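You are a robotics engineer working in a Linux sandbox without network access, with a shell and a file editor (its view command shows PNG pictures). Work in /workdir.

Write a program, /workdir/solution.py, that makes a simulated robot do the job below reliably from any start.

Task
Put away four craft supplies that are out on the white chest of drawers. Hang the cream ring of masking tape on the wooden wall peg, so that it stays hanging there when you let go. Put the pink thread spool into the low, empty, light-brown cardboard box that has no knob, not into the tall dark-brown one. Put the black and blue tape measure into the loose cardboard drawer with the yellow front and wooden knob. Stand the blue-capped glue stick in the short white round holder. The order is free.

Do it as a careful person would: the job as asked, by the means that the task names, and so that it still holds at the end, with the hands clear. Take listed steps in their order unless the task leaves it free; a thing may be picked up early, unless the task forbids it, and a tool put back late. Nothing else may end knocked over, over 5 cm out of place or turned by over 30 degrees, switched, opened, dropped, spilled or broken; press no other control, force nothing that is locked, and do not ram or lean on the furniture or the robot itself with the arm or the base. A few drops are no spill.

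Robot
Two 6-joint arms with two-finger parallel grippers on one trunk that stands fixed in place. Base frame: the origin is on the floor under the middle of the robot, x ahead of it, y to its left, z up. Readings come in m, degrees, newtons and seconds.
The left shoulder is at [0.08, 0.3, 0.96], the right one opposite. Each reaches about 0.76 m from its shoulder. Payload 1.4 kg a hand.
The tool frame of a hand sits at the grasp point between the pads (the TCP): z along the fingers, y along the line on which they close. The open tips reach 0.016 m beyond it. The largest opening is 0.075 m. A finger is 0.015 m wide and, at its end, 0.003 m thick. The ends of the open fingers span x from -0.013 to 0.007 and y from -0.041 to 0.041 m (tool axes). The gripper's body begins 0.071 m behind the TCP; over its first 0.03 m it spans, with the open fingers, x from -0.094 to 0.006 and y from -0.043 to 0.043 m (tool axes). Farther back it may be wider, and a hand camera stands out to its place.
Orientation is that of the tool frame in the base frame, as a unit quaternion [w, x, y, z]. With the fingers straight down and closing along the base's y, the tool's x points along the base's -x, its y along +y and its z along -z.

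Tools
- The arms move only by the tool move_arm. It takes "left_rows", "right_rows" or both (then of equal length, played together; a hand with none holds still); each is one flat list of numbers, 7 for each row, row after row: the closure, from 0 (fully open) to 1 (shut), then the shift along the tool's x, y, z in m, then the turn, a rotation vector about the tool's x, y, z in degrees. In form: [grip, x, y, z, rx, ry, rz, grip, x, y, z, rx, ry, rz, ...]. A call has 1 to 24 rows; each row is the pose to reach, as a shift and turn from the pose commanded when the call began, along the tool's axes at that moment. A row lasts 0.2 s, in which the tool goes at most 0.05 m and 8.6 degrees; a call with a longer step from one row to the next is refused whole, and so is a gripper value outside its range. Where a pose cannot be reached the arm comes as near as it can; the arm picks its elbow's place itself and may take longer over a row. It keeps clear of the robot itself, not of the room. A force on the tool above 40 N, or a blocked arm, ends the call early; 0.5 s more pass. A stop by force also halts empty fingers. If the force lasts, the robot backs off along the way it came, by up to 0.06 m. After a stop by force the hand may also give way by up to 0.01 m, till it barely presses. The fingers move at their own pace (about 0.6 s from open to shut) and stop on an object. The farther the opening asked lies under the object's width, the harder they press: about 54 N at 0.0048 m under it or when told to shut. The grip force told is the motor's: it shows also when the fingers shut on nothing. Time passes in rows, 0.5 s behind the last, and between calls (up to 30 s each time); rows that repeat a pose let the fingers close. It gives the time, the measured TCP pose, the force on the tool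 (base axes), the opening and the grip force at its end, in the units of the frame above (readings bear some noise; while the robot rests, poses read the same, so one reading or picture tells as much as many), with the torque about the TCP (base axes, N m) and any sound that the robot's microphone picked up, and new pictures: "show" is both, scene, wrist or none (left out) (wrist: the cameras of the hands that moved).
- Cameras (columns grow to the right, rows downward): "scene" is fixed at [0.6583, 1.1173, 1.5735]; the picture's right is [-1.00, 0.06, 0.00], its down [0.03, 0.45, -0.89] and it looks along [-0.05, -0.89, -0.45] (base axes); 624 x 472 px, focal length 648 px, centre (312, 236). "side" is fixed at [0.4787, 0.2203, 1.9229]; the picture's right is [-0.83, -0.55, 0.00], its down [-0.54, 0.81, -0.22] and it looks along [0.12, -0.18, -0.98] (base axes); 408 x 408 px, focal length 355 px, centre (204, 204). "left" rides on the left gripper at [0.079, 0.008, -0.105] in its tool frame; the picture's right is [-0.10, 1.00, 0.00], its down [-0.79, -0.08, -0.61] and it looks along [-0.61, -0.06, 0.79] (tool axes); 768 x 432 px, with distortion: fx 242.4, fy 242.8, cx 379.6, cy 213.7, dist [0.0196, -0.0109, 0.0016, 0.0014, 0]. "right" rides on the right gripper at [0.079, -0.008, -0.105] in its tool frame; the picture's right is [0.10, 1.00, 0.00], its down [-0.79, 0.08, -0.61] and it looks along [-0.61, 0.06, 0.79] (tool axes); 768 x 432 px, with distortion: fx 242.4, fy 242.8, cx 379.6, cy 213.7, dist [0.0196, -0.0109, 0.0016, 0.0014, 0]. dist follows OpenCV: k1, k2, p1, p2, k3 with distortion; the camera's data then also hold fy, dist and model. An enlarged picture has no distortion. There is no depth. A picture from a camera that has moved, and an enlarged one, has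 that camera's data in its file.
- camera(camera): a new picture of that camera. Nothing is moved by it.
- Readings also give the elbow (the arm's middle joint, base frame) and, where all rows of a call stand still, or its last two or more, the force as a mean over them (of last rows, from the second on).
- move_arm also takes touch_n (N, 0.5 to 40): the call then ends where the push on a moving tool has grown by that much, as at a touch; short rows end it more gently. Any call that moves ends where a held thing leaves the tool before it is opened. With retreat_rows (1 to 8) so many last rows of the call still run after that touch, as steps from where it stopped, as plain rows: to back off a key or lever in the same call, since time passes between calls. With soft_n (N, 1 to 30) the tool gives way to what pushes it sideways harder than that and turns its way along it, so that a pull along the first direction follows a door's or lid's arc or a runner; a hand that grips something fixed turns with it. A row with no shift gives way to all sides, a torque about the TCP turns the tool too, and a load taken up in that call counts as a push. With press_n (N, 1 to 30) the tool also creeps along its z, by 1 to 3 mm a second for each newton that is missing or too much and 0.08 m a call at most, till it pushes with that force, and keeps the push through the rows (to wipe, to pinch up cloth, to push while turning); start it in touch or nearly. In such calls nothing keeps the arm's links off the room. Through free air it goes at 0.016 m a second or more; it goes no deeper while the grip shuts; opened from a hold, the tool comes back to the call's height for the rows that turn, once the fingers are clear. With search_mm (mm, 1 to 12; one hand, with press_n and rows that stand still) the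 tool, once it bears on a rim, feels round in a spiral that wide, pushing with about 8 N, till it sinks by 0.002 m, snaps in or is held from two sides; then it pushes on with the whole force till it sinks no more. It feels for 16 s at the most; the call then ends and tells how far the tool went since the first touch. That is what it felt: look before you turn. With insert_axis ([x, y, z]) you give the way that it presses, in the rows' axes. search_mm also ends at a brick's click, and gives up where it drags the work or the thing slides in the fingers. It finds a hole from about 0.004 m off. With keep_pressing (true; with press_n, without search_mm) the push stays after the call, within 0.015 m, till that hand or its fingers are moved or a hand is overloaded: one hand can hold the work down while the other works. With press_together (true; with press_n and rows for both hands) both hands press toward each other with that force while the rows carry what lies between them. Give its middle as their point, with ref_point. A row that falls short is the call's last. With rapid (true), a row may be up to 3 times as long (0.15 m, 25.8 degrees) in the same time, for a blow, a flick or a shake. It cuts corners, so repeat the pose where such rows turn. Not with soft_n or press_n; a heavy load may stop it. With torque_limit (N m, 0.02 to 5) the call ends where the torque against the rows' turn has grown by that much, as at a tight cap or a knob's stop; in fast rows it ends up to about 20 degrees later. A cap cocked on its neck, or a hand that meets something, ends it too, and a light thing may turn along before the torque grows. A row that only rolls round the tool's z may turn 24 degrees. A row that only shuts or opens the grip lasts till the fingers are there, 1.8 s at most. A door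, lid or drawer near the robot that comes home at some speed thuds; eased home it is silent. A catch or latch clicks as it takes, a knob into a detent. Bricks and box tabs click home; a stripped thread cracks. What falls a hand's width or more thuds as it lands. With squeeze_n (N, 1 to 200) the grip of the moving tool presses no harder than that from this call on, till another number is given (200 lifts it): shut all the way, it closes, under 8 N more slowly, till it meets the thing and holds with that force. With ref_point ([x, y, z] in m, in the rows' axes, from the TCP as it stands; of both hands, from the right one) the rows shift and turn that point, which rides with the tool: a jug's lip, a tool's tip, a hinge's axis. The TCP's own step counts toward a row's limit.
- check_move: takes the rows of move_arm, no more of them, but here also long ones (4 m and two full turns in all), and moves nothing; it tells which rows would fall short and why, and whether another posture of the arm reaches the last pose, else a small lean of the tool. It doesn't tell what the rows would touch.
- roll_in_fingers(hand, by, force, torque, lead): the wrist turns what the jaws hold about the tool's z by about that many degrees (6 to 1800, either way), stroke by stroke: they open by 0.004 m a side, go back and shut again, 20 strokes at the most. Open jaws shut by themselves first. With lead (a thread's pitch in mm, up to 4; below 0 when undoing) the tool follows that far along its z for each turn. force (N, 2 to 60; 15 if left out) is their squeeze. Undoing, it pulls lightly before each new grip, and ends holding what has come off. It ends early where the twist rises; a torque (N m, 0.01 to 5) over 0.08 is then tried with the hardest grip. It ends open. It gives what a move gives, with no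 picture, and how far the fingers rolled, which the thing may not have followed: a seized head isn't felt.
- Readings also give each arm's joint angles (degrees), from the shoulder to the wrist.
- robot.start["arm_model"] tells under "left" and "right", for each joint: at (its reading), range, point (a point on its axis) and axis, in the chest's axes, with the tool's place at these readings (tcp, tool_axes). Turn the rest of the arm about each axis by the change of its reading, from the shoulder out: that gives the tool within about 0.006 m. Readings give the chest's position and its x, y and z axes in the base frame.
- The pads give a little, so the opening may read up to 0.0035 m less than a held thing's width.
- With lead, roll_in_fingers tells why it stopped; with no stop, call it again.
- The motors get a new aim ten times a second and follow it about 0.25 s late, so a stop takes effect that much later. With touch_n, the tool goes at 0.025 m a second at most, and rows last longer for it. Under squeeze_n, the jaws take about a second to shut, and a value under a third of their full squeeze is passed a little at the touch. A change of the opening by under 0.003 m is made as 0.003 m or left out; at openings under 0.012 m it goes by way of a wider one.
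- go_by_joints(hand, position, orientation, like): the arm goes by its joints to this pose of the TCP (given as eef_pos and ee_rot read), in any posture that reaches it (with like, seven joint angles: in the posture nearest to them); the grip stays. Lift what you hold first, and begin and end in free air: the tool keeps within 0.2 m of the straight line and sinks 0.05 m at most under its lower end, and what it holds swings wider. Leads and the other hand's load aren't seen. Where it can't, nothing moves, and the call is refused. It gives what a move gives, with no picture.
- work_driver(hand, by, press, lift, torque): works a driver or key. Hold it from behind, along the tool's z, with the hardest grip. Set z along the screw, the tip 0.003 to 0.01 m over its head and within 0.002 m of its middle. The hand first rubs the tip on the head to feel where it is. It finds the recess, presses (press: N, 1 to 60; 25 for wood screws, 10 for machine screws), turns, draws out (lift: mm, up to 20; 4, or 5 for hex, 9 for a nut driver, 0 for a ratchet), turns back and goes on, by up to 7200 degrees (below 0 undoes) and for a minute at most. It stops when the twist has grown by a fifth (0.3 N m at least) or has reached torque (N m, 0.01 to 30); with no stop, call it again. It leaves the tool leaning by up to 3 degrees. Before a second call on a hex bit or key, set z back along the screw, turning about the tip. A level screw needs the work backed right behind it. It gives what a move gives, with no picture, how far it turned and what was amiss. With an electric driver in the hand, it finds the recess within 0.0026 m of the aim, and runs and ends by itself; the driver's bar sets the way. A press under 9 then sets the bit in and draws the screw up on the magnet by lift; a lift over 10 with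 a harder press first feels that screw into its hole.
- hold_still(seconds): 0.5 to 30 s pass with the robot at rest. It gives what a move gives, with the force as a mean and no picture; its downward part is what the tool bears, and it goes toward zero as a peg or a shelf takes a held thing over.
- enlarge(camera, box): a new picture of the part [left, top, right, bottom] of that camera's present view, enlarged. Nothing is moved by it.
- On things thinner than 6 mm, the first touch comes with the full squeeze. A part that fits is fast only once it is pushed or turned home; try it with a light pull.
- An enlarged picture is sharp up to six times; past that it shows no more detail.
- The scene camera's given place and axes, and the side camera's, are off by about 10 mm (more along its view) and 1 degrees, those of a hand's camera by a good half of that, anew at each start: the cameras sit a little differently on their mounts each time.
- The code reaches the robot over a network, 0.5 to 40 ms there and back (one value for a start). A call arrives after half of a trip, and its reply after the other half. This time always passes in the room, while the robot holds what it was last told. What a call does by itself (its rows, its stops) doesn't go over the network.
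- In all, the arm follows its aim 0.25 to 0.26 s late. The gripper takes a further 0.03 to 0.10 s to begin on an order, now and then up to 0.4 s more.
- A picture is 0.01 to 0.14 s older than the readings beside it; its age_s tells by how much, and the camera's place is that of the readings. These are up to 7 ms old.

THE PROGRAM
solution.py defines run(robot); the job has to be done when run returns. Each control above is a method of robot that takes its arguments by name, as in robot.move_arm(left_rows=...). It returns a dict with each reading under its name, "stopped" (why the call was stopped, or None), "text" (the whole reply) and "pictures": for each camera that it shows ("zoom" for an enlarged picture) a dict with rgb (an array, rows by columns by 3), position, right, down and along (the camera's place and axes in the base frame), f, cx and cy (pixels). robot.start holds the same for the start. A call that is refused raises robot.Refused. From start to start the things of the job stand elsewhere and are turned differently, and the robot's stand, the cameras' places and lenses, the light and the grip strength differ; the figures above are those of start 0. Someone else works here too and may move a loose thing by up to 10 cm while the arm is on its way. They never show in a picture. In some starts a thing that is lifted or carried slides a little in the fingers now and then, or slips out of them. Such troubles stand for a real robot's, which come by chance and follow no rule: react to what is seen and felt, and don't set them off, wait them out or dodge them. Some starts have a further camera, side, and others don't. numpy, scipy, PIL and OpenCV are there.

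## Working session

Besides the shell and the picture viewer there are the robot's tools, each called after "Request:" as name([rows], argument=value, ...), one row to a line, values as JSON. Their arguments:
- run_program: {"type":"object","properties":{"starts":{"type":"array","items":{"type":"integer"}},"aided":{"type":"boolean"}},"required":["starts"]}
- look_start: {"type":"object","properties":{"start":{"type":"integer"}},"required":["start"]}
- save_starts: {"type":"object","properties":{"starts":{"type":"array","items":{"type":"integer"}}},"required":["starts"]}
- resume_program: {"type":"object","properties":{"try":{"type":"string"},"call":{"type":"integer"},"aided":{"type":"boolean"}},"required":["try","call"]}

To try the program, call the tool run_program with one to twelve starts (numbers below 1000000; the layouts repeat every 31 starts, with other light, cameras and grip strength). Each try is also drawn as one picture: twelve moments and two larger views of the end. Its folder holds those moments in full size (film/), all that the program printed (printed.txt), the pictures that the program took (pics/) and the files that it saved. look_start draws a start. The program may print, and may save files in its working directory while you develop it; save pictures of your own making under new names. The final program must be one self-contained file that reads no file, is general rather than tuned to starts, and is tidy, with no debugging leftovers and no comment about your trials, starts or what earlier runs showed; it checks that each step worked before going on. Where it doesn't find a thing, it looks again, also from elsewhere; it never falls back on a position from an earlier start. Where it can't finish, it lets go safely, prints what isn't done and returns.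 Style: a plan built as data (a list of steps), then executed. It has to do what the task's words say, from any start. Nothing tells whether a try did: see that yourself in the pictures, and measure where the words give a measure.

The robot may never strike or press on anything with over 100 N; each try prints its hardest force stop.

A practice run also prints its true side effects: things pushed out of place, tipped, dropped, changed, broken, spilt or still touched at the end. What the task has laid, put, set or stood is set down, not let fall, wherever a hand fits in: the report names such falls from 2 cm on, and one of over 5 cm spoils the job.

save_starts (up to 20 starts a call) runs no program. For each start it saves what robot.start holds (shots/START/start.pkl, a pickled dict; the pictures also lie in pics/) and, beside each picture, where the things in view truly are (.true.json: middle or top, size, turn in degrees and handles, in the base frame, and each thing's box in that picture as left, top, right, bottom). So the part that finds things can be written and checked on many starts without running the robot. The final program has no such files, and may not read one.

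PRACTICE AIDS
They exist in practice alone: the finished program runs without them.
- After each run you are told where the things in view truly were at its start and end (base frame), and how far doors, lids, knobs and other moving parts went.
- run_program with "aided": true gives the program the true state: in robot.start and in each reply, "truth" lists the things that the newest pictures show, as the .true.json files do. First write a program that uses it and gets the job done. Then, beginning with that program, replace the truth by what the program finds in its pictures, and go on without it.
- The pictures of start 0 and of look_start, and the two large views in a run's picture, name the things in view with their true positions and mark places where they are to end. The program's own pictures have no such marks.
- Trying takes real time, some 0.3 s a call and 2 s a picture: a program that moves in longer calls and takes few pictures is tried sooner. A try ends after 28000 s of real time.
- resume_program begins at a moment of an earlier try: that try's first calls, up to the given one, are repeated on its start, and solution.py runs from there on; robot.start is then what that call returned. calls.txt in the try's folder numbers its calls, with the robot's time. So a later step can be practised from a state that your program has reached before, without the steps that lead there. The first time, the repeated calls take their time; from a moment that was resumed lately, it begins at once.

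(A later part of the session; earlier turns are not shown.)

```bash
cd /workdir; cat src/f_find.py src/h_steps.py
```

```text
# ---------------------------------------------------------------------------------------------
# Finding things, and checking that they are still where they were
# ---------------------------------------------------------------------------------------------

WELL_SHOWN = 0.4       # share of a thing's outline that a view must show to tell that it is gone
GONE, FOUND, CERTAIN = 0.07, 0.13, 0.22      # scores of a supposed pose
OVERLAP = 4 * MM       # by which two things may seem to cut into each other
first = operator.itemgetter(0)


def yaws(kind, rest, step):
    """The turns about the vertical, `step` degrees apart, in which a resting thing looks different."""
    return np.arange(0, max(kind.repeats if rest[2, 2] > 0.5 else 360, 1), step) * DEG


def middle_of(name, T):
    return apply(T, KINDS[name].centre[None])[..., 0, :]


def nudged(name, T, changes, axes=pose()):
    """A thing's poses after shifts along `axes` and turns about them, through its middle."""
    middle = shifted(axes, middle_of(name, T) - place_of(axes))
    return middle @ pose(changes[..., :3], changes[..., 3:]) @ inv(middle) @ T


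@dataclass
class Evidence:
    shown: float = 0       # the share of the thing's outline that the best view would show
    score: float = 0       # how well the views bear out its edges and colours
    weight: float = 0      # how much the score counts for in a search


class Finder:
    """Tests supposed poses of things against some views."""

    def __init__(self, world, views):
        self.world, self.views = world, views

    def outlines(self, name, T):
        for view in self.views:
            bodies = {**self.world.scenery(view.camera), **view.hand, name: inv(view.camera) @ T}
            outline = Outline(view.picture, bodies, [name])
            if len(outline) > 8:
                yield outline, view, bodies

    def evidence(self, name, T):
        """What the views say to a thing being at T."""
        shown, edges, colours = 0, [(np.zeros(3), np.ones(3))], [np.zeros((0, 2))]
        for outline, view, bodies in self.outlines(name, T):
            shown = max(shown, len(outline) / outline.whole[name])
            edges.append((outline.match(1.5)[1], np.where(outline.inside == COLOUR_NAMES.index('grey'), 0.3, 1)))
            colours.append(view.picture.colouring(bodies, name, outline.pixel))
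        colour, agreement = np.vstack(colours).T
        groups = [agreement[colour == index] for index in np.unique(colour)]
        if not groups:
            return Evidence()
        colouring = np.average([np.log(group.mean() + 0.03) for group in groups],
                               weights=[min(len(group), 25) for group in groups])
        matches, weights = np.hstack(edges)
        proven = COLOUR_NAMES.index(KINDS[name].proof or KINDS[name].mark) in colour
        return Evidence(shown, np.average(matches, weights=weights) * np.exp(colouring),
                        min(1, shown / WELL_SHOWN) * (1 if proven else 0.4))

    def leftover_cast(self):
        """The factor on red, green and blue by which the known things' colours are still off."""
        off = np.vstack([view.picture.leftover_cast({**self.world.scenery(view.camera), **view.hand}) for view in self.views])
        return np.exp(np.median(off, 0) @ np.linalg.inv(TONES)[1:]) if len(off) > 50 else 1

    def likely_places(self, name, rest):
        """Places on the chest top (for the peg: on the wall) at which the thing's telling colour shows."""
        kind = KINDS[name]
        if name == 'peg':
            places = np.mgrid[CHEST_DEPTH:1, -CHEST_WIDTH:0.3:0.01, 0.1:0.45:0.01]
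        else:
            places = np.mgrid[0:CHEST_DEPTH:0.008, -CHEST_WIDTH:0:0.008, 0:1]
        places = np.moveaxis(places, 0, -1)
        marks = [places[..., None, :] + apply(turned(Z, yaw) @ rest, kind.marks) for yaw in yaws(kind, rest, 45)]
        score = sum(view.colour_at(np.array(marks), kind.mark) for view in self.views).mean(-1).max(0)
        peaks = (score == ndimage.maximum_filter(score, 7)) & (score > 0.4 * score.max())
        return places[peaks][np.argsort(-score[peaks])[:8]]

    def settled(self, name, T, spread, blurs, axes=pose()):
        """The pose near T at which a thing's outline best suits the views, and its cost.

        The search spreads along and about `axes`.
        """
        outlines = list(self.outlines(name, T))
        if not outlines:
            return T, 0
        count = sum(len(outline) for outline, _, _ in outlines) + 20

        def cost(guesses, blur):
            stack = nudged(name, T, guesses, axes)
            return -sum(outline.boundary(outline.pixels({name: inv(view.camera) @ stack}), blur).sum(0)
                        for outline, view, _ in outlines) / count
        best, least = evolve(cost, RANDOM.normal(size=(200, 6)) * spread, blurs, keep=15, brood=120)
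        return nudged(name, T, best, axes), least

    def polished(self, name, T, spread):
        """The pose near T at which a thing's outline lies best on the edges in the views."""
        for tolerance in (3, 2.5, 2, 1.5):
            stack, equations = nudged(name, T, np.diag(spread) / 1000), [np.eye(6, 7) * 3]
            for outline, view, _ in self.outlines(name, T):
                pixels = outline.pixels({name: inv(view.camera) @ stack})
                slopes = dot(pixels - outline.pixel[:, None], outline.normal[:, None]) * 1000
                offset, weight = outline.match(tolerance)
                equations.append(np.column_stack([slopes, offset]) * np.sqrt(weight)[:, None])
            equations = np.vstack(equations)
            T = nudged(name, T, spread * np.linalg.lstsq(equations[:, :6], equations[:, 6], rcond=None)[0])
        return T

    def best_near(self, name, T, spread, axes):
        """The best score and pose that a thing may have slid or tipped to from T."""
        tries = []
        for share in (0.4, 1, 1):
            near, _ = self.settled(name, T, share * spread, (6, 4, 4, 2), axes)
            near, _ = self.settled(name, near, spread / 4, (2, 2, 1, 1, 1), axes)
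            tries.append((self.evidence(name, near).score, near))
        return max(tries, key=first)

    def leaning(self, name, T):
        return self.best_near(name, T, doubt(8, (15, 15, 10 if KINDS[name].repeats else 0)), T)

    def sightings(self, name):
        """Free resting poses at which a thing may be, each with its score, the best first."""
        kind, found = KINDS[name], []
        spread = doubt((3, 8, 8), 0) if name == 'peg' else doubt((8, 8, 0), (0, 0, 10))
        for rest in (pose(), *(kind.toppled if name in self.world.handled else ())):
            for place in self.likely_places(name, rest):
                tries = [self.settled(name, pose(place, Z * yaw) @ rest, spread, (3, 2)) for yaw in yaws(kind, rest, 30)]
                for T, _ in sorted(tries, key=lambda attempt: attempt[1])[:2]:
                    T, _ = self.settled(name, T, spread / 3, (2, 1, 1, 1))
                    found.append((self.evidence(name, T).score, T))
        found.sort(key=first, reverse=True)
        for _, T in found[:4]:
            T = self.polished(name, T, spread)
            found.append((self.evidence(name, T).score, T))
        if name in self.world.handled and len(self.views) > 1:
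            for score, T in found[:3]:
                better, T = self.leaning(name, T)
                found += [(better, T)] * int(better > 1.4 * score)
        found = [(score * self.evidence(name, T).weight, T) for score, T in found if self.is_free(name, T)]
        return sorted(found, key=first, reverse=True)

    def is_free(self, name, T):
        """Whether a thing at T would be clear of the others, or else wholly within one of them."""
        skin = apply(T, KINDS[name].skin)
        for other in set(self.world.things()) - self.world.missing - {name}:
            points = apply(inv(self.world.estimate(other)), skin)
            for part in SHAPES[other]:
                within = points[part.outer.distance(points) < -OVERLAP]
                if len(within) and not (part.cavity and name in self.world.handled
                                        and part.cavity.beyond_walls(within).max() < OVERLAP):
                    return False
        return name == 'peg' or skin[:, 2].min() > -2 * OVERLAP and skin[:, 0].max() < CHEST_DEPTH + 2 * OVERLAP

    def find(self, names, needed, spread=RESTING_DOUBT):
        """Looks for things anywhere and enters those found, the surest first."""
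        wanted = set(names)
        sightings = [(score, name, T) for name in sorted(wanted) for score, T in self.sightings(name)]
        for score, name, T in sorted(sightings, key=first, reverse=True):
            if name in wanted and score > needed and self.is_free(name, T):
                self.world.put(name, T, PEG_DOUBT if name == 'peg' else spread)
                wanted.remove(name)

    def review(self, name):
        """Checks that a thing is still where it was, and follows it if it has been moved."""
        world, before = self.world, self.world.estimate(name)
        shown, score, _ = astuple(self.evidence(name, before))
        lost, stowed = name in world.missing, name in world.stowed
        if score < (GONE if stowed else CERTAIN) and (lost or shown > WELL_SHOWN):
            for better, T in self.sightings(name):
                distance = norm(middle_of(name, T) - middle_of(name, before))
                if better > max(1.7 * score, CERTAIN if stowed or distance > 0.15 else FOUND):
                    return world.put(name, T, RESTING_DOUBT)
        if score > FOUND:
            world.missing.discard(name)
        elif score < GONE and shown > WELL_SHOWN and not stowed:
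            world.missing.add(name)

    def follow_load(self, hand, name):
        """Follows a held thing that may have slid or swung between the pads."""
        world, tool = self.world, self.world.tool(hand)
        score = self.evidence(name, world.pose_of(name)).score
        better, T = self.best_near(name, world.pose_of(name), doubt((6, 0.3, 6), (1, 8, 1)), tool)
        if better > max(1.25 * score, FOUND):
            world.put(name, inv(tool) @ T, HELD_DOUBT, hand)

    def follow_released(self, name):
        """Follows a thing that may have tipped as it was let go, and marks it as missing if it doesn't show."""
        score = self.evidence(name, self.world.estimate(name)).score
        better, T = self.leaning(name, self.world.estimate(name))
        if better > max(1.4 * score, FOUND):
            self.world.put(name, T, LOOSE_DOUBT)
        elif score < GONE:
            self.world.missing.add(name)


# ---------------------------------------------------------------------------------------------
# The job
# ---------------------------------------------------------------------------------------------

@dataclass
class Step:
    words: str
    thing: str
    goal: object
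    grips: list
    squeeze: float      # newtons


STEPS = [
    Step('put the tape measure into the drawer', 'measure', Into('drawer', (0, 5, 2, 5, 5)),
         [Grip(32, x=(-8, 8), z=(36, 48), spin=(0, 0)),
          Grip(67, x=(-4, 4), y=(-5, 5), z=(33, 33), spin=(0, 0), turn=90)], 35),
    Step('stand the glue stick in the holder', 'glue', Into('holder', (0, 15, 99, 99, 99)), [Grip(24, z=(45, 87))], 25),
    Step('put the thread spool into the box', 'spool', Into('box', (0, 4, 1, 4, 0)),
         [Grip(30, z=(14, 28)), Grip(40, x=(-6, 6), z=(20, 20), turn=90)], 25),
    Step('hang the masking tape on the peg', 'ring', Onto('peg'), [Grip(19, y=(47, 47), z=(18, 24))], 30),
]
```

```bash
cd /workdir; cat src/g_plan.py
```

```text
# ---------------------------------------------------------------------------------------------
# Room to move in
# ---------------------------------------------------------------------------------------------

AMPLE = 0.03      # more room than this counts for no more
FIXTURES = [
    block('white', (0, CHEST_DEPTH), (-CHEST_WIDTH, 0), (-0.2, 0)),      # the chest
    block('grey', (-0.3, 0.5), (-1, 0.5), (-0.3, -0.06)),                # its knobs, the bench, the stand
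    block('grey', (CHEST_DEPTH, 0.7), (-1, 0.5), (-0.1, 0.7)),           # the wall
    block('wood', (0.2, 0.5), (-1, 0.1), (0.49, 0.7)),                   # the shelf
    block('black', (0.4, 0.5), (-1, -0.07), (0.3, 0.5)),                 # its brackets
    block('wood', (0, 0.35), (0.14, 0.5), (-0.1, 0.08)),                 # the press on the bench
    block('wood', (0.06, 0.23), (0.18, 0.5), (0, 0.23)),                 # its screw and handle
]


class Obstacles:
    def __init__(self, world, names, fixtures=FIXTURES):
        self.parts = [(part, pose()) for part in fixtures]
        self.parts += [(part, world.estimate(name)) for name in names for part in SHAPES[name]]

    def distances(self, points, radii=0):
        """How far balls round the points (..., n, 3) are from the nearest obstacle, up to AMPLE."""
        flat, radii = points.reshape(-1, 3), np.broadcast_to(radii, points.shape[:-1]).ravel()
        lowest = flat[:, 2] - radii - AMPLE
        distances = np.full(len(flat), AMPLE)
        for part, T in self.parts:
            corners = apply(T, part.outer.corners)
            low, high = corners.min(0), corners.max(0)
            near = np.flatnonzero(lowest < high[2])
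            for axis in range(3):
                near = near[np.abs(flat[near, axis] - (low + high)[axis] / 2) < (high - low)[axis] / 2 + radii[near] + AMPLE]
            distances[near] = np.minimum(distances[near], part.distance(apply(inv(T), flat[near])) - radii[near])
        return distances.reshape(points.shape[:-1])

    def room(self, points, radii=0):
        return self.distances(points, radii).min(-1)


def finger_points():
    """Points on the skin of the finger that opens toward +y, with the jaws shut."""
    tip, root = (part.outer.corners for part in SHAPES['finger+'])
    across = np.array([(0, 0, 1, 0), (1, 0, 0, 0), (0, 1, 0, 0), (0, 0, 0, 1), (0, 0.5, 0, 0.5)])
    return np.vstack([np.linspace(across @ tip[:4], across @ tip[4:], 6).reshape(-1, 3),
                      np.linspace(across @ root[:4], across @ root[4:], 7)[1:].reshape(-1, 3)])


FINGER_POINTS = finger_points()
# Balls (x, y, z, radius in the tool frame) round a finger's foot, the palm, the motor and the camera.
FOOT_BALLS = np.array([(x, 15, -63, 11) for x in range(-86, 0, 14)]) * MM
HAND_BALLS = np.array([*((x, y, -81, 17) for x in (-80, -56, -32, -8) for y in (-29, 0, 29)),
                       *((-44, 0, z, 33) for z in (-120, -150, -180)),
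                       *((x, 0, -120, 12) for x in (0, 20, 40, 60))]) * MM
CAMERA_BEHIND_LENS, CAMERA_RADIUS = 0.011, 0.021


def arm_room(world, hand, obstacles, postures, opening):
    """The room that an arm and its hand have in postures (guesses, n, 6), with the jaws at `opening`."""
    arm, links = world.arms[hand], world.links(hand, postures)
    tool = links[5] @ arm.tool
    finger = np.vstack([np.pad(FINGER_POINTS, ((0, 0), (0, 1))), FOOT_BALLS])
    finger = finger + np.multiply.outer(np.reshape(opening, (-1, 1, 1)), (0, 0.5, 0, 0))
    camera = apply(world.estimate((hand, 'mount')), -CAMERA_BEHIND_LENS * Z[None])
    balls = [(apply(tool, finger[..., :3] * (1, side, 1)), finger[0, 0, :, 3]) for side in (1, -1)]
    for points, _ in balls:      # over the chest top the fingers make do with a third of the room
        points[..., 2] = np.minimum(3 * (points[..., 2] - 2 * MM), np.maximum(points[..., 2], 0.018))
    balls += [(apply(tool, HAND_BALLS[:, :3]), HAND_BALLS[:, 3]), (apply(tool, camera), [CAMERA_RADIUS]),
              (apply(links[2], np.linspace(arm.points[2], arm.points[3], 6)), [0.04] * 6),
              (apply(links[3], np.array([arm.points[4], 1.6 * arm.points[4] - 0.6 * arm.wrist])), [0.04] * 2)]
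    points, radii = zip(*balls)
    return obstacles.room(np.concatenate(points, -2), np.concatenate(radii))


# ---------------------------------------------------------------------------------------------
# Planning how to take a thing, carry it and set it down
# ---------------------------------------------------------------------------------------------

IMPOSSIBLE = 50                          # the cost from which on a plan is not carried out
PAD = np.array([-3, 0, 3]) * MM          # the middle of the pads in the tool frame
APPROACH = 0.075                         # length of the straight way to a grasp
RELEASE_GAP = 5 * MM
FULL_TURN = (-4, 4)


def shortage(have, need, wish):
    """The cost of having less than one wishes; below `need` it is IMPOSSIBLE."""
    return 3 * ((wish - have).clip(0) / wish) ** 2 + (have < need) * IMPOSSIBLE * (1 + (need - have) / wish)


def line(end, shift, count):
    """Poses (guesses, count, 4, 4) from `end` on along `shift`."""
    return shifted(end[:, None], shift[:, None] * np.linspace(0, 1, count)[:, None])


@dataclass
class Grip:
    """A way to pinch a thing: its width there and the ranges of the pinched point, in millimetres."""
    width: float
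    x: tuple = (0, 0)
    y: tuple = (0, 0)
    z: tuple = (0, 0)
    spin: tuple = FULL_TURN      # of the whole grip about the thing's z
    turn: float = 0              # degrees from closing along the thing's y to closing along its z

    def bounds(self):
        pinched = np.array([self.x, self.y, self.z]) * MM
        return np.vstack([pinched, self.spin, (-1, 1), FULL_TURN, (0, 1), (4 * MM, 18 * MM), (0, 7 * MM)])

    def taking(self, T, choices):
        """For a thing at T: the tool's pose in the thing's frame, the way up from there, the opening."""
        spin, side, pitch, slant, gap, toward_tips = choices[:, 3:].T
        grasp = (turned(Z, spin) @ pose(choices[:, :3], X * self.turn * DEG) @ turned(Z, np.pi * (side > 0))
                 @ turned(Y, np.pi + pitch) @ pose(-PAD - np.outer(toward_tips, Z)))
        way = unit(Z * (1 - slant[:, None]) - (T @ grasp)[:, :3, 2] * slant[:, None])
        return grasp, APPROACH * way, np.minimum(self.width * MM + 2 * gap, JAW_SPAN)


def leaning(choices):
    yaw, toward, lean = choices[:, :3].T
    return turned(Z, toward) @ turned(Y, lean) @ turned(Z, yaw - toward)


@dataclass
class Into:
    """The goal of resting in an open container; `leans` are costs of leaning by 0, 45, 90 ... degrees."""
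    name: str
    leans: tuple
    hover = 0.018

    def bounds(self):
        return np.array([FULL_TURN, FULL_TURN, (0, np.pi), (-0.025, 0.025), (-0.025, 0.025), (0, 0.035), (0, 1)])

    def setting(self, T, thing, grasp, choices):
        """For the container at T: the thing's last pose, the ways in and out, and what they cost."""
        lean, x, y, drop, slant = choices[:, 2:].T
        walls = SHAPES[self.name][0]
        rest = leaning(choices)
        lowest = apply(rest, KINDS[thing].corners)[..., 2].min(-1)
        place = np.stack([x, y, walls.cavity.corners[:, 2].min() + drop - lowest], -1)
        rest = T @ shifted(rest, place - middle_of(thing, rest) * (1, 1, 0))
        way = Z - (rest @ grasp)[:, :3, 2] * (1, 1, 0) * slant[:, None]
        way *= np.maximum(walls.high[2] + 0.025 - self.hover - drop, 0.03)[:, None]
        cost = np.interp(lean, np.linspace(0, np.pi, len(self.leans)), self.leans) + 20 * np.hypot(x, y)
        cost += np.interp(drop, (0, 0.014, 0.035), (0, 4, 25))
        return rest, way, way + Z * self.hover, cost

    def holds(self, T, thing, thing_pose):
        middle = apply(inv(T), middle_of(thing, thing_pose)[None])
        return SHAPES[self.name][0].cavity.distance(middle)[0] < 0


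@dataclass
class Onto:
    """The goal of a ring hanging on the peg."""
    name: str
    hover = 0.025
    LENGTH, RADIUS, BORE = 0.086, 0.006, 0.038

    def bounds(self):
        return np.array([FULL_TURN, FULL_TURN, (0, 30 * DEG), (0.025, 0.062)])

    def setting(self, T, thing, grasp, choices):
        lean, out = choices[:, 2:].T
        rest = T @ turned(Y, -90 * DEG) @ leaning(choices)
        axis, outward = rest[:, :3, 2], -T[:3, 0]
        upward = unit(Z - axis * axis[:, 2:])
        bearing = place_of(T) + outward * out[:, None] + Z * (self.RADIUS + KINDS[thing].centre[2] * np.abs(axis[:, 2:]))
        rest = shifted(rest, bearing - self.BORE * upward - middle_of(thing, rest))
        way = outward * (self.LENGTH - out + 0.04 + self.BORE * np.sin(lean))[:, None]
        return rest, way, 0.07 * axis, 2 * (lean / (20 * DEG)) ** 2 + 2 * ((out - 0.035) / 0.025) ** 2

    def holds(self, T, thing, thing_pose):
        x, y, z = apply(inv(T), middle_of(thing, thing_pose)[None])[0]
        return -self.LENGTH + 0.008 < x < 0 and np.hypot(y, z) < self.BORE + 0.008


class Aside:
    """The goal of resting on the bare chest top, best upright or with its head toward the robot."""
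    name, hover = 'chest', 0.018

    def bounds(self):
        return np.array([FULL_TURN, FULL_TURN, (-1, 1), (0.06, 0.3), (-0.44, -0.06)])

    def setting(self, T, thing, grasp, choices):
        kind = KINDS[thing]
        yaw, spin, toppled = choices[:, :3].T
        rests = np.array([pose(), *kind.toppled])[(toppled > 0) * len(kind.toppled)]
        rest = T @ pose(np.pad(choices[:, 3:], ((0, 0), (0, 1))), np.outer(yaw, Z)) @ rests
        rest = rest @ turned(Z, np.pi * (spin > 0) if kind.repeats else spin)
        way = np.tile(0.05 * Z, (len(rest), 1))
        return rest, way, way + Z * self.hover, (toppled > 0) * (8 + 6 * rest[:, 0, 2])


ASIDE = Aside()


@dataclass
class Plan:
    hand: str
    thing: str
    goal: object
    grip: Grip
    take: np.ndarray       # the choices for Grip.taking
    put: np.ndarray        # the choices for the goal's setting
    cost: float


def drawn(bounds, count):
    """Random choices, of which a good share lie right on a lower bound."""
    low, high = bounds.T
    return RANDOM.uniform(low - 0.5 * (high - low) * (low == 0), high, (count, len(bounds))).clip(low, high)


class Planner:
    """Weighs the ways in which one hand may take a thing and bring it to its goal."""

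    def __init__(self, world, hand, thing, goal, grip):
        self.world, self.hand, self.thing, self.goal, self.grip = world, hand, thing, goal, grip
        self.skin = KINDS[thing].skin
        self.all = Obstacles(world, world.things())
        self.others = Obstacles(world, [name for name in world.things() if name != thing])

    def plan(self, take, put, cost):
        return Plan(self.hand, self.thing, self.goal, self.grip, take, put, cost)

    def judged(self, legs, cost):
        """Adds the cost of legs, each (tool poses, opening, obstacles, needed room, the load's poses)."""
        solved = [self.world.posture_for(self.hand, tools) for tools, *_ in legs]
        cost = cost + sum(shortage(freedom.min(1), 0, 15 * DEG) for _, freedom in solved)
        worth = np.flatnonzero(cost < IMPOSSIBLE)
        worth = worth[np.argsort(cost[worth] + RANDOM.exponential(3, len(worth)))[:900]]
        crowding = np.full(len(cost), 10.0 * IMPOSSIBLE)
        crowding[worth] = 0
        for (_, opening, obstacles, need, loads), (postures, _) in zip(legs, solved):
            if len(worth):
                room = arm_room(self.world, self.hand, obstacles, postures[worth], opening[worth])
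                crowding[worth] += shortage(room.min(1), 2 * MM, 0.018) + shortage(room[:, -1], 8 * MM, AMPLE) / 3
                room = self.others.room(apply(loads[worth], self.skin))
                crowding[worth] += shortage(room.min(1), need, 0.014)
        return cost + crowding

    def take_leg(self, choices):
        T = self.world.estimate(self.thing)
        grasp, way, opening = self.grip.taking(T, choices)
        tools = line(T @ grasp, way, 4)
        askew = np.abs(tools[:, 0, 2, 1])
        cost = 30 * askew ** 2 + 2 * IMPOSSIBLE * (askew > 0.5) + norm(way[:, :2]) / APPROACH + 600 * choices[:, -1]
        return grasp, (tools, opening, self.all, -3 * MM, (tools @ inv(grasp)[:, None])[:, 1:]), cost

    def put_leg(self, grasp, choices):
        rest, way_in, way_out, cost = self.goal.setting(self.world.estimate(self.goal.name), self.thing, grasp, choices)
        loads = line(shifted(rest, Z * self.goal.hover), way_in, 5)
        tools = np.concatenate([line(rest @ grasp, way_out, 3), loads @ grasp[..., None, :, :]], 1)
        return (tools, np.full(len(rest), self.grip.width * MM + 2 * RELEASE_GAP), self.others, 1 * MM, loads), cost

    def takes(self):
        """A varied stock of choices by which the thing can be taken; it may be empty."""
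        bounds, stock = self.grip.bounds(), []

        def cost(guesses, _):
            _, leg, costs = self.take_leg(guesses.clip(*bounds.T))
            costs = self.judged([leg], costs)
            stock.extend(guesses[costs < IMPOSSIBLE].clip(*bounds.T))
            return costs
        for side in (-1, 1, -1, 1):
            guesses = drawn(bounds, 10000)
            bounds[4] = guesses[:, 4] = side
            if evolve(cost, guesses, range(1))[1] > IMPOSSIBLE / 10:
                evolve(cost, guesses, range(9), brood=300)
        return np.array(stock)

    def whole(self, takes):
        """The best plan for a thing that is not yet in the hand."""
        bounds = np.vstack([self.grip.bounds(), self.goal.bounds()])
        split = len(self.grip.bounds())

        def cost(guesses, _):
            take, put = np.split(guesses.clip(*bounds.T), [split], 1)
            grasp, taking, take_cost = self.take_leg(take)
            putting, put_cost = self.put_leg(grasp, put)
            swing = norm(turn_of(inv(taking[0][:, 0]) @ putting[0][:, 0]))
            return self.judged([taking, putting], take_cost + put_cost + 0.3 * swing)
        guesses = np.hstack([RANDOM.choice(takes, 20000), drawn(self.goal.bounds(), 20000)])
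        best, least = evolve(cost, guesses, range(14), keep=40, brood=300)
        return self.plan(*np.split(best.clip(*bounds.T), [split]), least)

    def rest_of(self, plan):
        """The plan made anew for the thing as it now sits in the hand."""
        bounds, grasp = self.goal.bounds(), inv(self.world.estimate(self.thing))

        def cost(guesses, _):
            leg, put_cost = self.put_leg(grasp, guesses.clip(*bounds.T))
            swing = norm(turn_of(inv(self.world.tool(self.hand)) @ leg[0][:, 0]))
            return self.judged([leg], put_cost + 0.6 * swing)
        guesses = drawn(bounds, 5000)
        if plan.goal is self.goal:
            guesses[:300] = plan.put + RANDOM.normal(0, 0.03, (300, len(bounds))) * np.ptp(bounds, axis=1)
            guesses[0] = plan.put
        best, least = evolve(cost, guesses, range(8), brood=200)
        return self.plan(plan.take, best.clip(*bounds.T), least)


def best_plan(world, thing, goal, grips, detour):
    """The best way to bring a thing to its goal, or at the extra cost `detour` to set it aside first."""
    stocks = [(hand, grip, Planner(world, hand, thing, goal, grip).takes()) for hand in HANDS for grip in grips]
    options = [(IMPOSSIBLE + detour, None)]
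    for target, extra in ((goal, 0), (goal, 0), (ASIDE, detour)):
        if min(options, key=first)[0] > extra + 5:
            plans = [Planner(world, hand, thing, target, grip).whole(takes) for hand, grip, takes in stocks if len(takes)]
            options += [(plan.cost + extra, plan) for plan in plans if plan.cost < IMPOSSIBLE]
    return min(options, key=first)[1]


def route(world, hand, end):
    """Postures from the present one to `end` that keep the arm and its load clear, and the least room."""
    start, obstacles = world.posture[hand], Obstacles(world, world.things())
    load = [apply(world.estimate(name), KINDS[name].skin[::2]) for name in world.things(hand)]
    arm = world.arms[hand]
    share = np.linspace(0, 1, 21)[:, None]

    def paths(bends):
        bulge = 4 * share * (1 - share) * (bends[:, None, :6] + bends[:, None, 6:] * (2 * share - 1))
        return start + (end - start) * share + bulge

    def room(postures):
        tools = world.links(hand, postures)[5] @ arm.tool
        return np.min([arm_room(world, hand, obstacles, postures, world.opening[hand]),
                       *(obstacles.room(apply(tools, points)) for points in load)], axis=0)

    def cost(bends, _):
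        postures = paths(bends)[:, 1:-1]
        cramped = (AMPLE - room(postures)) / AMPLE
        beyond = (np.abs(postures - arm.limits.mean(1)) - np.ptp(arm.limits, axis=1) / 2 + 3 * DEG).clip(0)
        straight = (arm.straight + LEAST_BEND - postures[..., 2]).clip(0)
        return (cramped ** 2 + 4 * cramped.clip(0.7) - 2.8).sum(1) + 30 * (beyond.sum(2) + straight).sum(1) + 2 * norm(bends)
    bends = np.zeros(12)
    if cost(bends[None], None)[0] > 0.3:
        bends, _ = evolve(cost, np.vstack([bends, RANDOM.normal(0, 12 * DEG, (200, 12))]), range(8), keep=20, brood=100)
    path = paths(bends[None])
    return path[0], room(path)[0, 2:-2].min()
```

```bash
cd /workdir; cat src/i_work.py; cat dev/t_surv3.py; cat dev/par.sh; ls runs | tail -50
```

```text
ROUNDS, ATTEMPTS = 2, 8
PARKED = np.radians([0, -25, 105, 70, 90, 0])
# Postures high over the chest from which a hand's camera looks at it: two for a first survey, then others.
SURVEY = np.radians([[25, -15, 91, 74, 95, 8], [62, -8, 68, 76, 122, -105]])
ELSEWHERE = np.radians([[38, -3, 54, 80, 106, -105], [45, -15, 70, 70, 110, -60], [10, -20, 80, 75, 80, 0]])
LOOKOUTS = [(hand, posture) for postures in (ELSEWHERE, SURVEY) for hand in HANDS for posture in postures]
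BRISK, STEADY, GENTLE = 0.04, 0.02, 0.008      # metres a row
TOUCH = 20                                     # newtons, well above the joints' friction


class Setback(Exception):
    """Something has not gone as planned, so the step has to be thought over."""


class Hands:
    """Moves the arms and keeps the world up to date with what they read."""

    def __init__(self, robot, world):
        self.robot, self.world = robot, world
        self.closure = dict.fromkeys(HANDS, 0)
        self.held_at = {}      # the opening with which each full hand took its load

    def send(self, hand, poses, **options):
        """Plays poses given in the tool's present frame; tells whether a touch has cut them short."""
        rows = np.column_stack([np.full(len(poses), self.closure[hand]), place_of(poses), turn_of(poses) / DEG])
        try:
            reply = self.robot.move_arm(**{f'{hand}_rows': rows.ravel().tolist()}, **options)
        except self.robot.Refused as refusal:
            raise Setback(f'a move was refused: {refusal}')
        self.world.read(reply)
        for name in self.world.things(hand):
            if self.world.opening[hand] < self.held_at[hand] - 8 * MM:
                self.world.forget(name)
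                raise Setback(f'the {name} has left the fingers')
        if reply['stopped'] and 'touch_n' not in options:
            raise Setback(f'the arm was stopped: {reply["stopped"]}')
        return bool(reply['stopped'])

    def follow(self, hand, postures, pace, **options):
        """Goes through closely spaced postures, easing in and out."""
        arm, path = self.world.arms[hand], np.vstack([self.world.posture[hand], postures])
        tools = arm.tool_at(path)
        steps = inv(tools[:-1]) @ tools[1:]
        effort = np.maximum(norm(place_of(steps)) / pace, norm(turn_of(steps)) / (7 * DEG))
        progress = np.concatenate([[0], np.cumsum(effort)])
        count = int(np.ceil(progress[-1] * 1.1)) + 2
        speeds = np.minimum(np.minimum(np.arange(1, count + 1), np.arange(count, 0, -1)), 2)
        marks = np.concatenate([[0], np.cumsum(speeds) / speeds.sum(), [1]]) * progress[-1]
        tools = arm.tool_at(np.column_stack([np.interp(marks, progress, joint) for joint in path.T]))
        for i in range(0, len(tools) - 1, 24):
            if self.send(hand, inv(tools[i]) @ tools[i + 1:i + 25], **options):
                break

    def swing(self, hand, posture):
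        self.follow(hand, np.linspace(self.world.posture[hand], posture, 30), BRISK)

    def travel(self, hand, posture):
        """Goes to a posture round whatever is in the way."""
        if norm(posture - self.world.posture[hand]) > 5 * DEG:
            path, room = route(self.world, hand, posture)
            if room < 0:
                raise Setback('there is no free way')
            self.follow(hand, path, BRISK * (0.75 if self.world.things(hand) else 1))

    def reach(self, hand, target, pace=STEADY, tolerance=2 * MM, **options):
        """Goes straight to a true pose of the tool, and makes up for the joints' give."""
        for _ in range(3):
            start = self.world.tool(hand)
            step = inv(start) @ target
            if norm(place_of(step)) < tolerance and norm(turn_of(step)) < tolerance / 0.08:
                break
            shares = np.linspace(0.1, 1, 10)[:, None]
            postures, _ = self.world.posture_for(hand, start @ pose(shares * place_of(step), shares * turn_of(step)))
            self.follow(hand, postures, pace, **options)

    def set_jaws(self, hand, opening, **options):
        self.closure[hand] = float(np.clip(1 - opening / JAW_SPAN, 0, 1))
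        self.send(hand, pose(np.zeros((6 if options else 3, 3))), **options)

    def photograph(self, hand):
        return self.robot.camera(camera=hand)['pictures'][hand]


class Worker:
    """Carries out steps, checking each move and starting over after a setback."""

    def __init__(self, robot):
        self.world = World(robot.start)
        self.hands = Hands(robot, self.world)
        self.white = {}                               # each camera's colour cast
        self.lookouts = itertools.cycle(LOOKOUTS)
        self.alarms = dict.fromkeys(KINDS, 0)         # how often each thing has failed to show
        self.active = HANDS[0]                        # the hand that was last sent out
        self.way_back = None                          # a free pose for it, while it is down among things
        self.plan = None                              # by which it has taken its load

    # Looking

    def get_bearings(self):
        """Raises the hands and finds the chest and everything on it."""
        world, hands = self.world, self.hands
        for hand in HANDS:
            hands.reach(hand, shifted(world.tool(hand), (-0.03, 0, 0.13)), BRISK, tolerance=0.03)
            hands.swing(hand, PARKED)
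        shots = {hand: [] for hand in HANDS}
        for hand in HANDS:
            for posture in SURVEY:
                hands.swing(hand, posture)
                shots[hand].append((world.posture[hand], hands.photograph(hand)))
            hands.swing(hand, PARKED)
        self.survey(shots)
        self.search(KINDS)

    def survey(self, shots):
        """Works out the stand, the things and the cameras' colours from each hand's postures and pictures."""
        world = self.world
        self.white = {hand: rough_white([data for _, data in shots[hand]]) for hand in HANDS}

        def studied(study):
            present, views = dict(world.posture), []
            for hand in HANDS:
                own = [study(hand, Picture(data, self.white[hand])) for world.posture[hand], data in shots[hand]]
                self.white[hand] = np.float32(self.white[hand] * Finder(world, own).leftover_cast())
                views += own
            world.posture = present
            return views
        world.find_chest(studied(world.view))
        for names, needed in ((LANDMARKS, FOUND), (KINDS, CERTAIN), (KINDS, FOUND)):
            studied(world.absorb)
            Finder(world, studied(world.absorb)).find(world.missing & set(names), needed, 2 * RESTING_DOUBT)
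        studied(world.absorb)

    def look(self, hand, load_shows=True):
        """Takes a picture, learns from it and checks the things in it."""
        world = self.world
        view = world.absorb(hand, Picture(self.hands.photograph(hand), self.white[hand]))
        for name in world.things(hand) if load_shows else ():
            Finder(world, [view]).follow_load(hand, name)
        finder = Finder(world, [world.view(hand, view.picture)])
        for name in world.things():
            finder.review(name)
        finder.find(set(KINDS) - set(world.anchors), CERTAIN)
        return finder.views[0]

    def search(self, names):
        """Looks for missing things from here and then from one place after another; tells whether all are found."""
        world, views = self.world, []
        if world.missing & set(names):
            views.append(self.look(self.active))
        for _ in LOOKOUTS:
            if not world.missing & set(names):
                break
            hand, posture = next(self.lookouts)
            if hand == self.active or not world.things(self.active):
                self.bring_up(hand, posture)
                views = [*views[-2:], self.look(hand)]
                Finder(world, views).find(world.missing & set(names), FOUND)
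        return not world.missing & set(names)

    def watch(self, names, planned, load_shows=True):
        """Looks, and gives up the plan if what it was made for has changed."""
        world = self.world
        self.look(self.active, load_shows)
        for name in world.missing & set(names):
            self.alarms[name] += 1
            if self.alarms[name] <= 2:
                raise Setback(f'the {name} does not show')
            world.missing.discard(name)
        for name, before in planned.items():
            change = inv(before) @ world.estimate(name)
            strayed = norm(middle_of(name, change) - KINDS[name].centre) > 0.01
            if strayed or name in names and norm(turn_of(change)) > 12 * DEG:
                raise Setback(f'the {name} is not where it was')

    def snapshot(self):
        return {name: self.world.estimate(name) for name in KINDS if name in self.world.anchors}

    def is_done(self, step):
        world = self.world
        return (not world.missing & {step.thing, step.goal.name} and not world.holders[step.thing]
                and step.goal.holds(world.estimate(step.goal.name), step.thing, world.estimate(step.thing)))

    # Handling

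    def bring_up(self, hand, posture):
        """Moves a hand to a posture, with the other out of its way."""
        self.hands.travel(HANDS[hand == 'left'], PARKED)
        self.active = hand
        self.hands.travel(hand, posture)

    def back_off(self):
        """Brings the hand out from among the things, and opens it if it is shut on nothing."""
        hand = self.active
        if self.way_back is not None:
            self.hands.reach(hand, self.way_back, tolerance=0.01)
            self.way_back = None
        if self.hands.closure[hand] == 1 and not self.world.things(hand):
            self.hands.set_jaws(hand, JAW_SPAN)

    def take(self, plan, squeeze):
        world, hands, hand, planned = self.world, self.hands, plan.hand, self.snapshot()

        def aim(share):
            grasp, way, _ = plan.grip.taking(world.estimate(plan.thing), plan.take[None])
            return shifted(world.estimate(plan.thing) @ grasp, share * way)[0]
        self.bring_up(hand, world.posture_for(hand, aim(1))[0])
        self.watch([plan.thing], planned)
        self.way_back = aim(1)
        hands.set_jaws(hand, plan.grip.taking(pose(), plan.take[None])[2][0])
        hands.reach(hand, aim(1), tolerance=5 * MM)
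        for share in (0.5, 0):
            hands.reach(hand, aim(share), STEADY if share else GENTLE)
            self.watch([plan.thing], planned)
        hands.reach(hand, aim(0), GENTLE)
        self.grasp(plan, squeeze)
        self.back_off()

    def grasp(self, plan, squeeze):
        world, hand, thing = self.world, plan.hand, plan.thing
        opening, before = world.opening[hand], world.tool(hand)
        world.handled.add(thing)
        self.hands.set_jaws(hand, 0, squeeze_n=squeeze)
        if abs(world.opening[hand] - plan.grip.width * MM) > 6 * MM:
            world.missing.add(thing)
            self.hands.set_jaws(hand, opening)
            raise Setback(f'the jaws did not shut on the {thing}')
        held = inv(before) @ world.estimate(thing)
        pinched = apply(held @ turned(Z, plan.take[3]), plan.take[None, :3])[0]
        world.put(thing, shifted(held, -Y * pinched[1]), HELD_DOUBT / 2, hand)
        self.hands.held_at[hand], self.plan = world.opening[hand], plan

    def deliver(self, goal):
        """Brings the held thing to a goal, or sets it aside if that can't be done in the present grip."""
        world, hands, hand, thing = self.world, self.hands, self.plan.hand, self.plan.thing
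        self.look(hand)
        for goal in (goal, ASIDE):
            plan = Planner(world, hand, thing, goal, self.plan.grip).rest_of(self.plan)
            if plan.cost < IMPOSSIBLE:
                break
        else:
            raise Setback(f'there is no room to set the {thing} down')
        names, planned = [thing, goal.name], self.snapshot()

        def aim(hover, way_in=0, way_out=0):
            grasp = inv(world.estimate(thing))
            rest, inward, outward, _ = goal.setting(world.estimate(goal.name), thing, grasp, plan.put[None])
            return shifted(rest @ grasp, hover * goal.hover * Z + way_in * inward + way_out * outward)[0]
        self.bring_up(hand, world.posture_for(hand, aim(1, 1))[0])
        self.watch(names, planned)
        self.way_back = aim(1, 1)
        for share in (0.85, 0.4, 0):
            hands.reach(hand, aim(1, share))
            self.watch(names, planned, load_shows=share > 0.5)
        hands.reach(hand, aim(0), GENTLE, touch_n=TOUCH)
        self.release(aim(0, way_out=1))

    def release(self, way_back):
        """Lets the held thing go, backs off and sees where it has come to rest."""
        world, hand, thing = self.world, self.plan.hand, self.plan.thing
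        world.put(thing, world.pose_of(thing), LOOSE_DOUBT)
        world.stowed.add(thing)
        self.way_back = way_back
        self.hands.set_jaws(hand, world.opening[hand] + 2 * RELEASE_GAP + 2 * MM)
        self.back_off()
        Finder(world, [self.look(hand)]).follow_released(thing)

    def lower_load(self):
        """The last resort: sets the held thing down on whatever is below it."""
        above = self.world.tool(self.active)
        self.hands.reach(self.active, shifted(above, -Z * above[2, 3]), GENTLE, touch_n=TOUCH)
        self.release(above)

    # Steps

    def tried(self, action, *arguments):
        """Runs an action, and reports a setback instead of passing it on."""
        try:
            return action(*arguments)
        except Setback as setback:
            print(f'Setback: {setback}.')

    def advance(self, step):
        """Does what a step needs next; tells whether nothing more can be done for it."""
        world = self.world
        self.back_off()
        if not self.search([step.thing, step.goal.name]):
            print(f'Cannot find the {" or the ".join(world.missing & {step.thing, step.goal.name})}.')
            return True
        if self.is_done(step):
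            world.stowed.add(step.thing)
            return True
        if not world.holders[step.thing]:
            world.stowed.discard(step.thing)
            was_set_aside = self.plan and self.plan.thing == step.thing and self.plan.goal is ASIDE
            plan = best_plan(world, step.thing, step.goal, step.grips, 40 if was_set_aside else 8)
            if not plan:
                world.missing.add(step.thing)
                raise Setback(f'there is no way to take the {step.thing}')
            self.take(plan, step.squeeze)
        self.deliver(self.plan.goal)
        return False

    def carry_out(self, step):
        """Works at a step until it is seen to be done or the attempts are spent, and leaves the hand empty."""
        for _ in range(ATTEMPTS):
            if self.tried(self.advance, step):
                break
        for way_out in ((self.deliver, ASIDE), (self.deliver, ASIDE), (self.lower_load,)):
            self.tried(self.back_off)
            if self.world.things(self.active):
                self.tried(*way_out)

    def withdraw(self):
        """Takes the hands clear and looks over the chest once more."""
        self.back_off()
        for hand in (self.active, HANDS[self.active == 'left']):
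            self.hands.travel(hand, PARKED)
        for hand in HANDS:
            self.look(hand)


def run(robot):
    worker, left_to_do = Worker(robot), STEPS
    worker.tried(worker.get_bearings)
    for _ in range(ROUNDS):
        if left_to_do and worker.white:
            for step in left_to_do:
                worker.carry_out(step)
            worker.tried(worker.withdraw)
            left_to_do = [step for step in STEPS if not worker.is_done(step)]
    for step in STEPS:
        print(f'{"Not done" if step in left_to_do else "Done"}: {step.words}.')
# replays the survey of runs with the present code
import types
exec(open('/workdir/dev/replay.py').read())
for d in sys.argv[2:]:
    d='/workdir/runs/'+d; L=pickle.load(open(d+'/log.pkl','rb')); start=L[0][2]
    W=Worker(types.SimpleNamespace(start=start)); w=W.world; shots={h:[] for h in HANDS}; k=0; truth=list(start.get('truth') or [])
    for t,kw,o in L[1:]:
        if 'left_joint angles' in o: w.read(o)
        if t=='camera':
            h=kw['camera']; shots[h].append((w.posture[h],o['pictures'][h])); k+=1; truth+=o.get('truth') or []
            if k==4: break
    t0=time.process_time(); rough={h:rough_white([D for _,D in shots[h]]) for h in HANDS}; W.survey(shots); dt=time.process_time()-t0
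    V=[w.view(h,Picture(D,W.white[h])) for h in HANDS for w.posture[h],D in shots[h]]; F=Finder(w,V)
    TP=true_poses(truth); org=TP.pop('peg')-[0.792,0.255,1.121]+[0.368,0.1785,0.84] if 'peg' in TP else None
    out=[]
    for n in w.things():
        e=(place_of(w.estimate(n))-place_of(TP[n])+org)/MM if n in TP and org is not None else np.zeros(3)
        out.append('%s %.2f%s'%(n[:3],F.evidence(n,w.estimate(n)).score,'(%.0f %.0f)'%tuple(e[:2]) if norm(e)>4 else ''))
    print(d[14:],'%.0fs'%dt,'miss',w.missing or '',*['%.0f>%.0f'%(50*np.log(rough[h][0]/rough[h][2]),50*np.log(W.white[h][0]/W.white[h][2])) for h in HANDS],*out,'peg',(place_of(w.estimate('peg'))/MM).round() if 'peg' in w.anchors else '',flush=True)
#!/bin/bash
# par.sh script outprefix runs... : splits the runs over two processes
export OMP_NUM_THREADS=1 OPENBLAS_NUM_THREADS=1; s=$1; o=$2; shift 2; a=(); b=(); i=0
for r in "$@"; do if ((i++%2)); then b+=($r); else a+=($r); fi; done
(ulimit -v 2000000; timeout 560 python $s view/${o}A.pkl "${a[@]}" > view/${o}A.txt 2>&1) & (ulimit -v 2000000; timeout 560 python $s view/${o}B.pkl "${b[@]}" > view/${o}B.txt 2>&1); wait; cat view/${o}A.txt view/${o}B.txt
003_start0
004_start0
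005_start0
005_start1
005_start22
005_start3
005_start8
005_start9
006_start8
007_start9
008_start2
008_start31
008_start32
008_start34
008_start39
008_start4
008_start5
008_start53
009_start40
009_start41
009_start62
009_start65
009_start70
009_start84
010_start40
010_start41
010_start62
010_start65
010_start70
010_start84
010_start94
```

```bash
cd /workdir; export OMP_NUM_THREADS=1 OPENBLAS_NUM_THREADS=1; cat dev/replay.py; cat dev/hooks.py; dev/par.sh dev/t_surv3.py s 010_start94 005_start1 008_start32
```

```text
exec(open('/workdir/dev/lib.py').read())
import copy
class Run:
    def __init__(s,d):
        s.d=d if d.startswith('/') else '/workdir/runs/'+d; s.L=pickle.load(open(s.d+'/log.pkl','rb')); s.S=pickle.load(open(s.d+'/snap.pkl','rb')); s.start=s.L[0][2]
        s.looks=sorted(n for n in s.S if n>0 and -n in s.S); s.w0=World(s.start)
        pegs=[t['top'] for _,_,o in s.L for t in o.get('truth') or [] if t['name']=='wall peg']
        s.origin=np.array(pegs[0])-[0.792,0.255,1.121]+[0.368,0.1785,0.84] if pegs else None
        s.white=s.S[s.looks[0]].get('white') or {h:rough_white([D for hh,D in (s.data(n) for n,_ in s.survey()) if hh==h]) for h in HANDS}
    def pic(s,n):
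        h,D=s.data(n); return h,Picture(D,s.white[h])
    def world(s,n):
        w=copy.copy(s.w0); w.__dict__=dict(copy.deepcopy(s.w0.__dict__)); w.__dict__.update(copy.deepcopy(s.S[n])); return w
    def data(s,n):
        h=s.L[n][1]['camera']; return h,s.L[n][2]['pictures'][h]
    def truth(s,n):
        out={}
        for t in s.L[n][2].get('truth') or []:
            k=NAMES.get(t['name'],{'rubber stamp':'stamp'}.get(t['name']))
            if k and 'centre' in t: out[k]=dict(c=np.array(t['centre'])-s.origin,yaw=t['yaw'],tilt=t['tilt'])
        return out
    def survey(s):
        last=s.start
        for n,(t,k,o) in enumerate(s.L[:s.looks[0]]):
            if 'left_joint angles' in o: last=o
            if t=='camera': yield n,last


# ===== development hooks (not part of the final program) =====
import pickle, time, traceback
np.set_printoptions(precision=1,suppress=True,linewidth=200)
_LOG=open('dev.txt','w'); _REC=[]; _T0=time.process_time()
def dlog(*a): print('[%3.0f]'%(time.process_time()-_T0),*a,file=_LOG,flush=True)
_NAMES={'masking tape':'ring','thread spool':'spool','brown cardboard box':'box','tape measure':'measure','unfitted cardboard drawer':'drawer','glue stick':'glue','short cardboard holder':'holder'}
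class _Spy:
    def __init__(s,r): s.r=r; s.start=r.start; s.Refused=r.Refused; s.truth={}; s.n=0; s.peg=None; s.note(r.start); _REC.append(('start',{},r.start)); s.last=r.start
    def note(s,o):
        s.fresh=[]
        for t in o.get('truth') or []:
            if t['name']=='wall peg': s.peg=np.array(t['top'])
            if t['name'] in _NAMES and 'centre' in t: s.truth[_NAMES[t['name']]]=t; s.fresh.append(_NAMES[t['name']])
    def __getattr__(s,name):
        def call(**kw):
            s.n+=1; o=getattr(s.r,name)(**kw); s.note(o); _REC.append((name,kw,o))
            if name=='move_arm':
                s.last=o; h='left' if 'left_rows' in kw else 'right'; R=np.reshape(kw[h+'_rows'],(-1,7))
                dlog('  #%d'%s.n,h[0],'t%.1f'%o['t'],len(R),'rows to',R[-1,1:4]/MM,R[-1,4:],'F',np.array(o[h+'_wrist_force']),'w%.1f g%.0f'%(o[h+'_grip_width']/MM,o[h+'_grasp_force']),o['stopped'] or '', *[l for l in o['text'].split('\n') if 'short' in l or 'sound' in l or 'heard' in l])
            return o
        return call
def _wrap(cls,name,after):
    f=getattr(cls,name)
    def g(s,*a,**k):
        r=f(s,*a,**k); after(s,r,*a,**k); return r
    setattr(cls,name,g)
def _after_look(s,view,hand,*a,**k):
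    w=s.world; F=Finder(w,[view]); p=view.picture; B=w.bodies(hand); spy=s.hands.robot
    im=np.ascontiguousarray(p.rgb[:,:,::-1].clip(0,255).astype(np.uint8)); o=Outline(p,B,[n for n in B if n!='palm'])
    for q in o.pixel.round().astype(int): im[q[1],q[0]]=(0,255,0)
    cv2.putText(im,'#%d %s'%(spy.n,hand),(5,425),0,0.6,(0,255,255),1); cv2.imwrite('look_%03d.jpg'%spy.n,im,[1,92]); out=[]
    for n in KINDS:
        if n not in w.anchors: continue
        sh,sc,_=astuple(F.evidence(n,w.pose_of(n)))
        if sh>0.3 or n in w.missing or w.holders[n]:
            e=''
            if n in spy.fresh and spy.peg is not None:
                c=np.array(spy.truth[n]['centre'])-(spy.peg-[0.792,0.255,1.121]+[0.368,0.1785,0.84]); d=(middle_of(n,w.pose_of(n))-c)/MM
                if w.holders[n] or norm(d)>3.5: e='(%.0f %.0f %.0f|%.0f/%s)'%(*d,np.degrees(np.arccos(w.pose_of(n)[2,2].clip(-1,1))),spy.truth[n]['tilt'])
            out.append('%s%s %.1f/%.2f%s'%('!'*(n in w.missing)+'*'*bool(w.holders[n]),n[:3],sh,sc,e))
    dlog('LOOK #%d'%spy.n,*out)
_wrap(Worker,'look',_after_look)
import copy
_SNAP={}
_look=Worker.look
def _look2(s,hand,*a,**k):
    s.world.white=s.white; _SNAP[s.hands.robot.n+1]=copy.deepcopy(s.world.__dict__); r=_look(s,hand,*a,**k); _SNAP[-s.hands.robot.n]=copy.deepcopy(s.world.__dict__); return r
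Worker.look=_look2
_wrap(Hands,'reach',lambda s,r,hand,target,*a,**k:dlog('   off',(place_of(s.world.tool(hand))-place_of(target))/MM,turn_of(s.world.tool(hand)@inv(target))/DEG))
_wrap(Planner,'whole',lambda s,p,takes:dlog('PLAN',s.thing,s.goal.name,s.hand,'%.1f'%p.cost,*([p.take[:3]/MM,'pitch %.0f gap %.0f lean %.0f'%(p.take[5]/DEG,p.take[7]/MM,p.put[2]/DEG),p.put[3:]/MM] if p.cost<IMPOSSIBLE else [])))
_wrap(Planner,'rest_of',lambda s,p,old:dlog('REPLAN',s.thing,s.goal.name,'%.1f lean %.0f'%(p.cost,p.put[2]/DEG),p.put[3:]/MM))
_wrap(Worker,'get_bearings',lambda s,r:dlog('BEARINGS missing',s.world.missing,[100*v for v in s.white.values()],*['%s%s'%(n,place_of(s.world.estimate(n))/MM) for n in s.world.things()]))
_put=World.put
def _put2(s,key,T,*a,**k):
    if key in KINDS: dlog('   put',key,middle_of(key,T)/MM,'tilt %.0f'%np.degrees(np.arccos(T[2,2].clip(-1,1))),a[1:] )
    _put(s,key,T,*a,**k)
World.put=_put2
_route=route
def route(w,h,e):
    r=_route(w,h,e); dlog('ROUTE',h,'room %.0f'%(r[1]/MM)); return r
_si=Setback.__init__
Setback.__init__=lambda s,m:(dlog('SETBACK',m),_si(s,m))[1]
_run=run
def run(robot):
    try: _run(_Spy(robot))
    except Exception: dlog(traceback.format_exc()); print(traceback.format_exc()[-600:])
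    finally:
        for _,_,o in _REC[:1]: o['pictures']={k:v for k,v in o['pictures'].items() if k in HANDS}
        for d in _SNAP.values(): del d['arms']
        pickle.dump(_SNAP,open('snap.pkl','wb')); pickle.dump(_REC,open('log.pkl','wb')); dlog('END')
010_start94 30s miss {'peg', 'measure', 'tumbler', 'spool', 'tall box', 'drawer', 'ring', 'stamp', 'glue'} -4>-5 -4>-5 hol 0.20(-3 -53) box 0.17(-7 -43) peg 
008_start32 21s miss  -2>-2 -3>-2 spo 0.24 glu 0.46 mea 0.19 rin 0.50 tum 0.38 hol 0.35 tal 0.28 dra 0.38 box 0.40 sta 0.31 peg 0.37 peg [471.  76. 276.]
Traceback (most recent call last):
  File "/workdir/dev/t_surv3.py", line 5, in <module>
    d='/workdir/runs/'+d; L=pickle.load(open(d+'/log.pkl','rb')); start=L[0][2]
                                        ~~~~^^^^^^^^^^^^^^^^^^^
FileNotFoundError: [Errno 2] No such file or directory: '/workdir/runs/005_start1/log.pkl'
```

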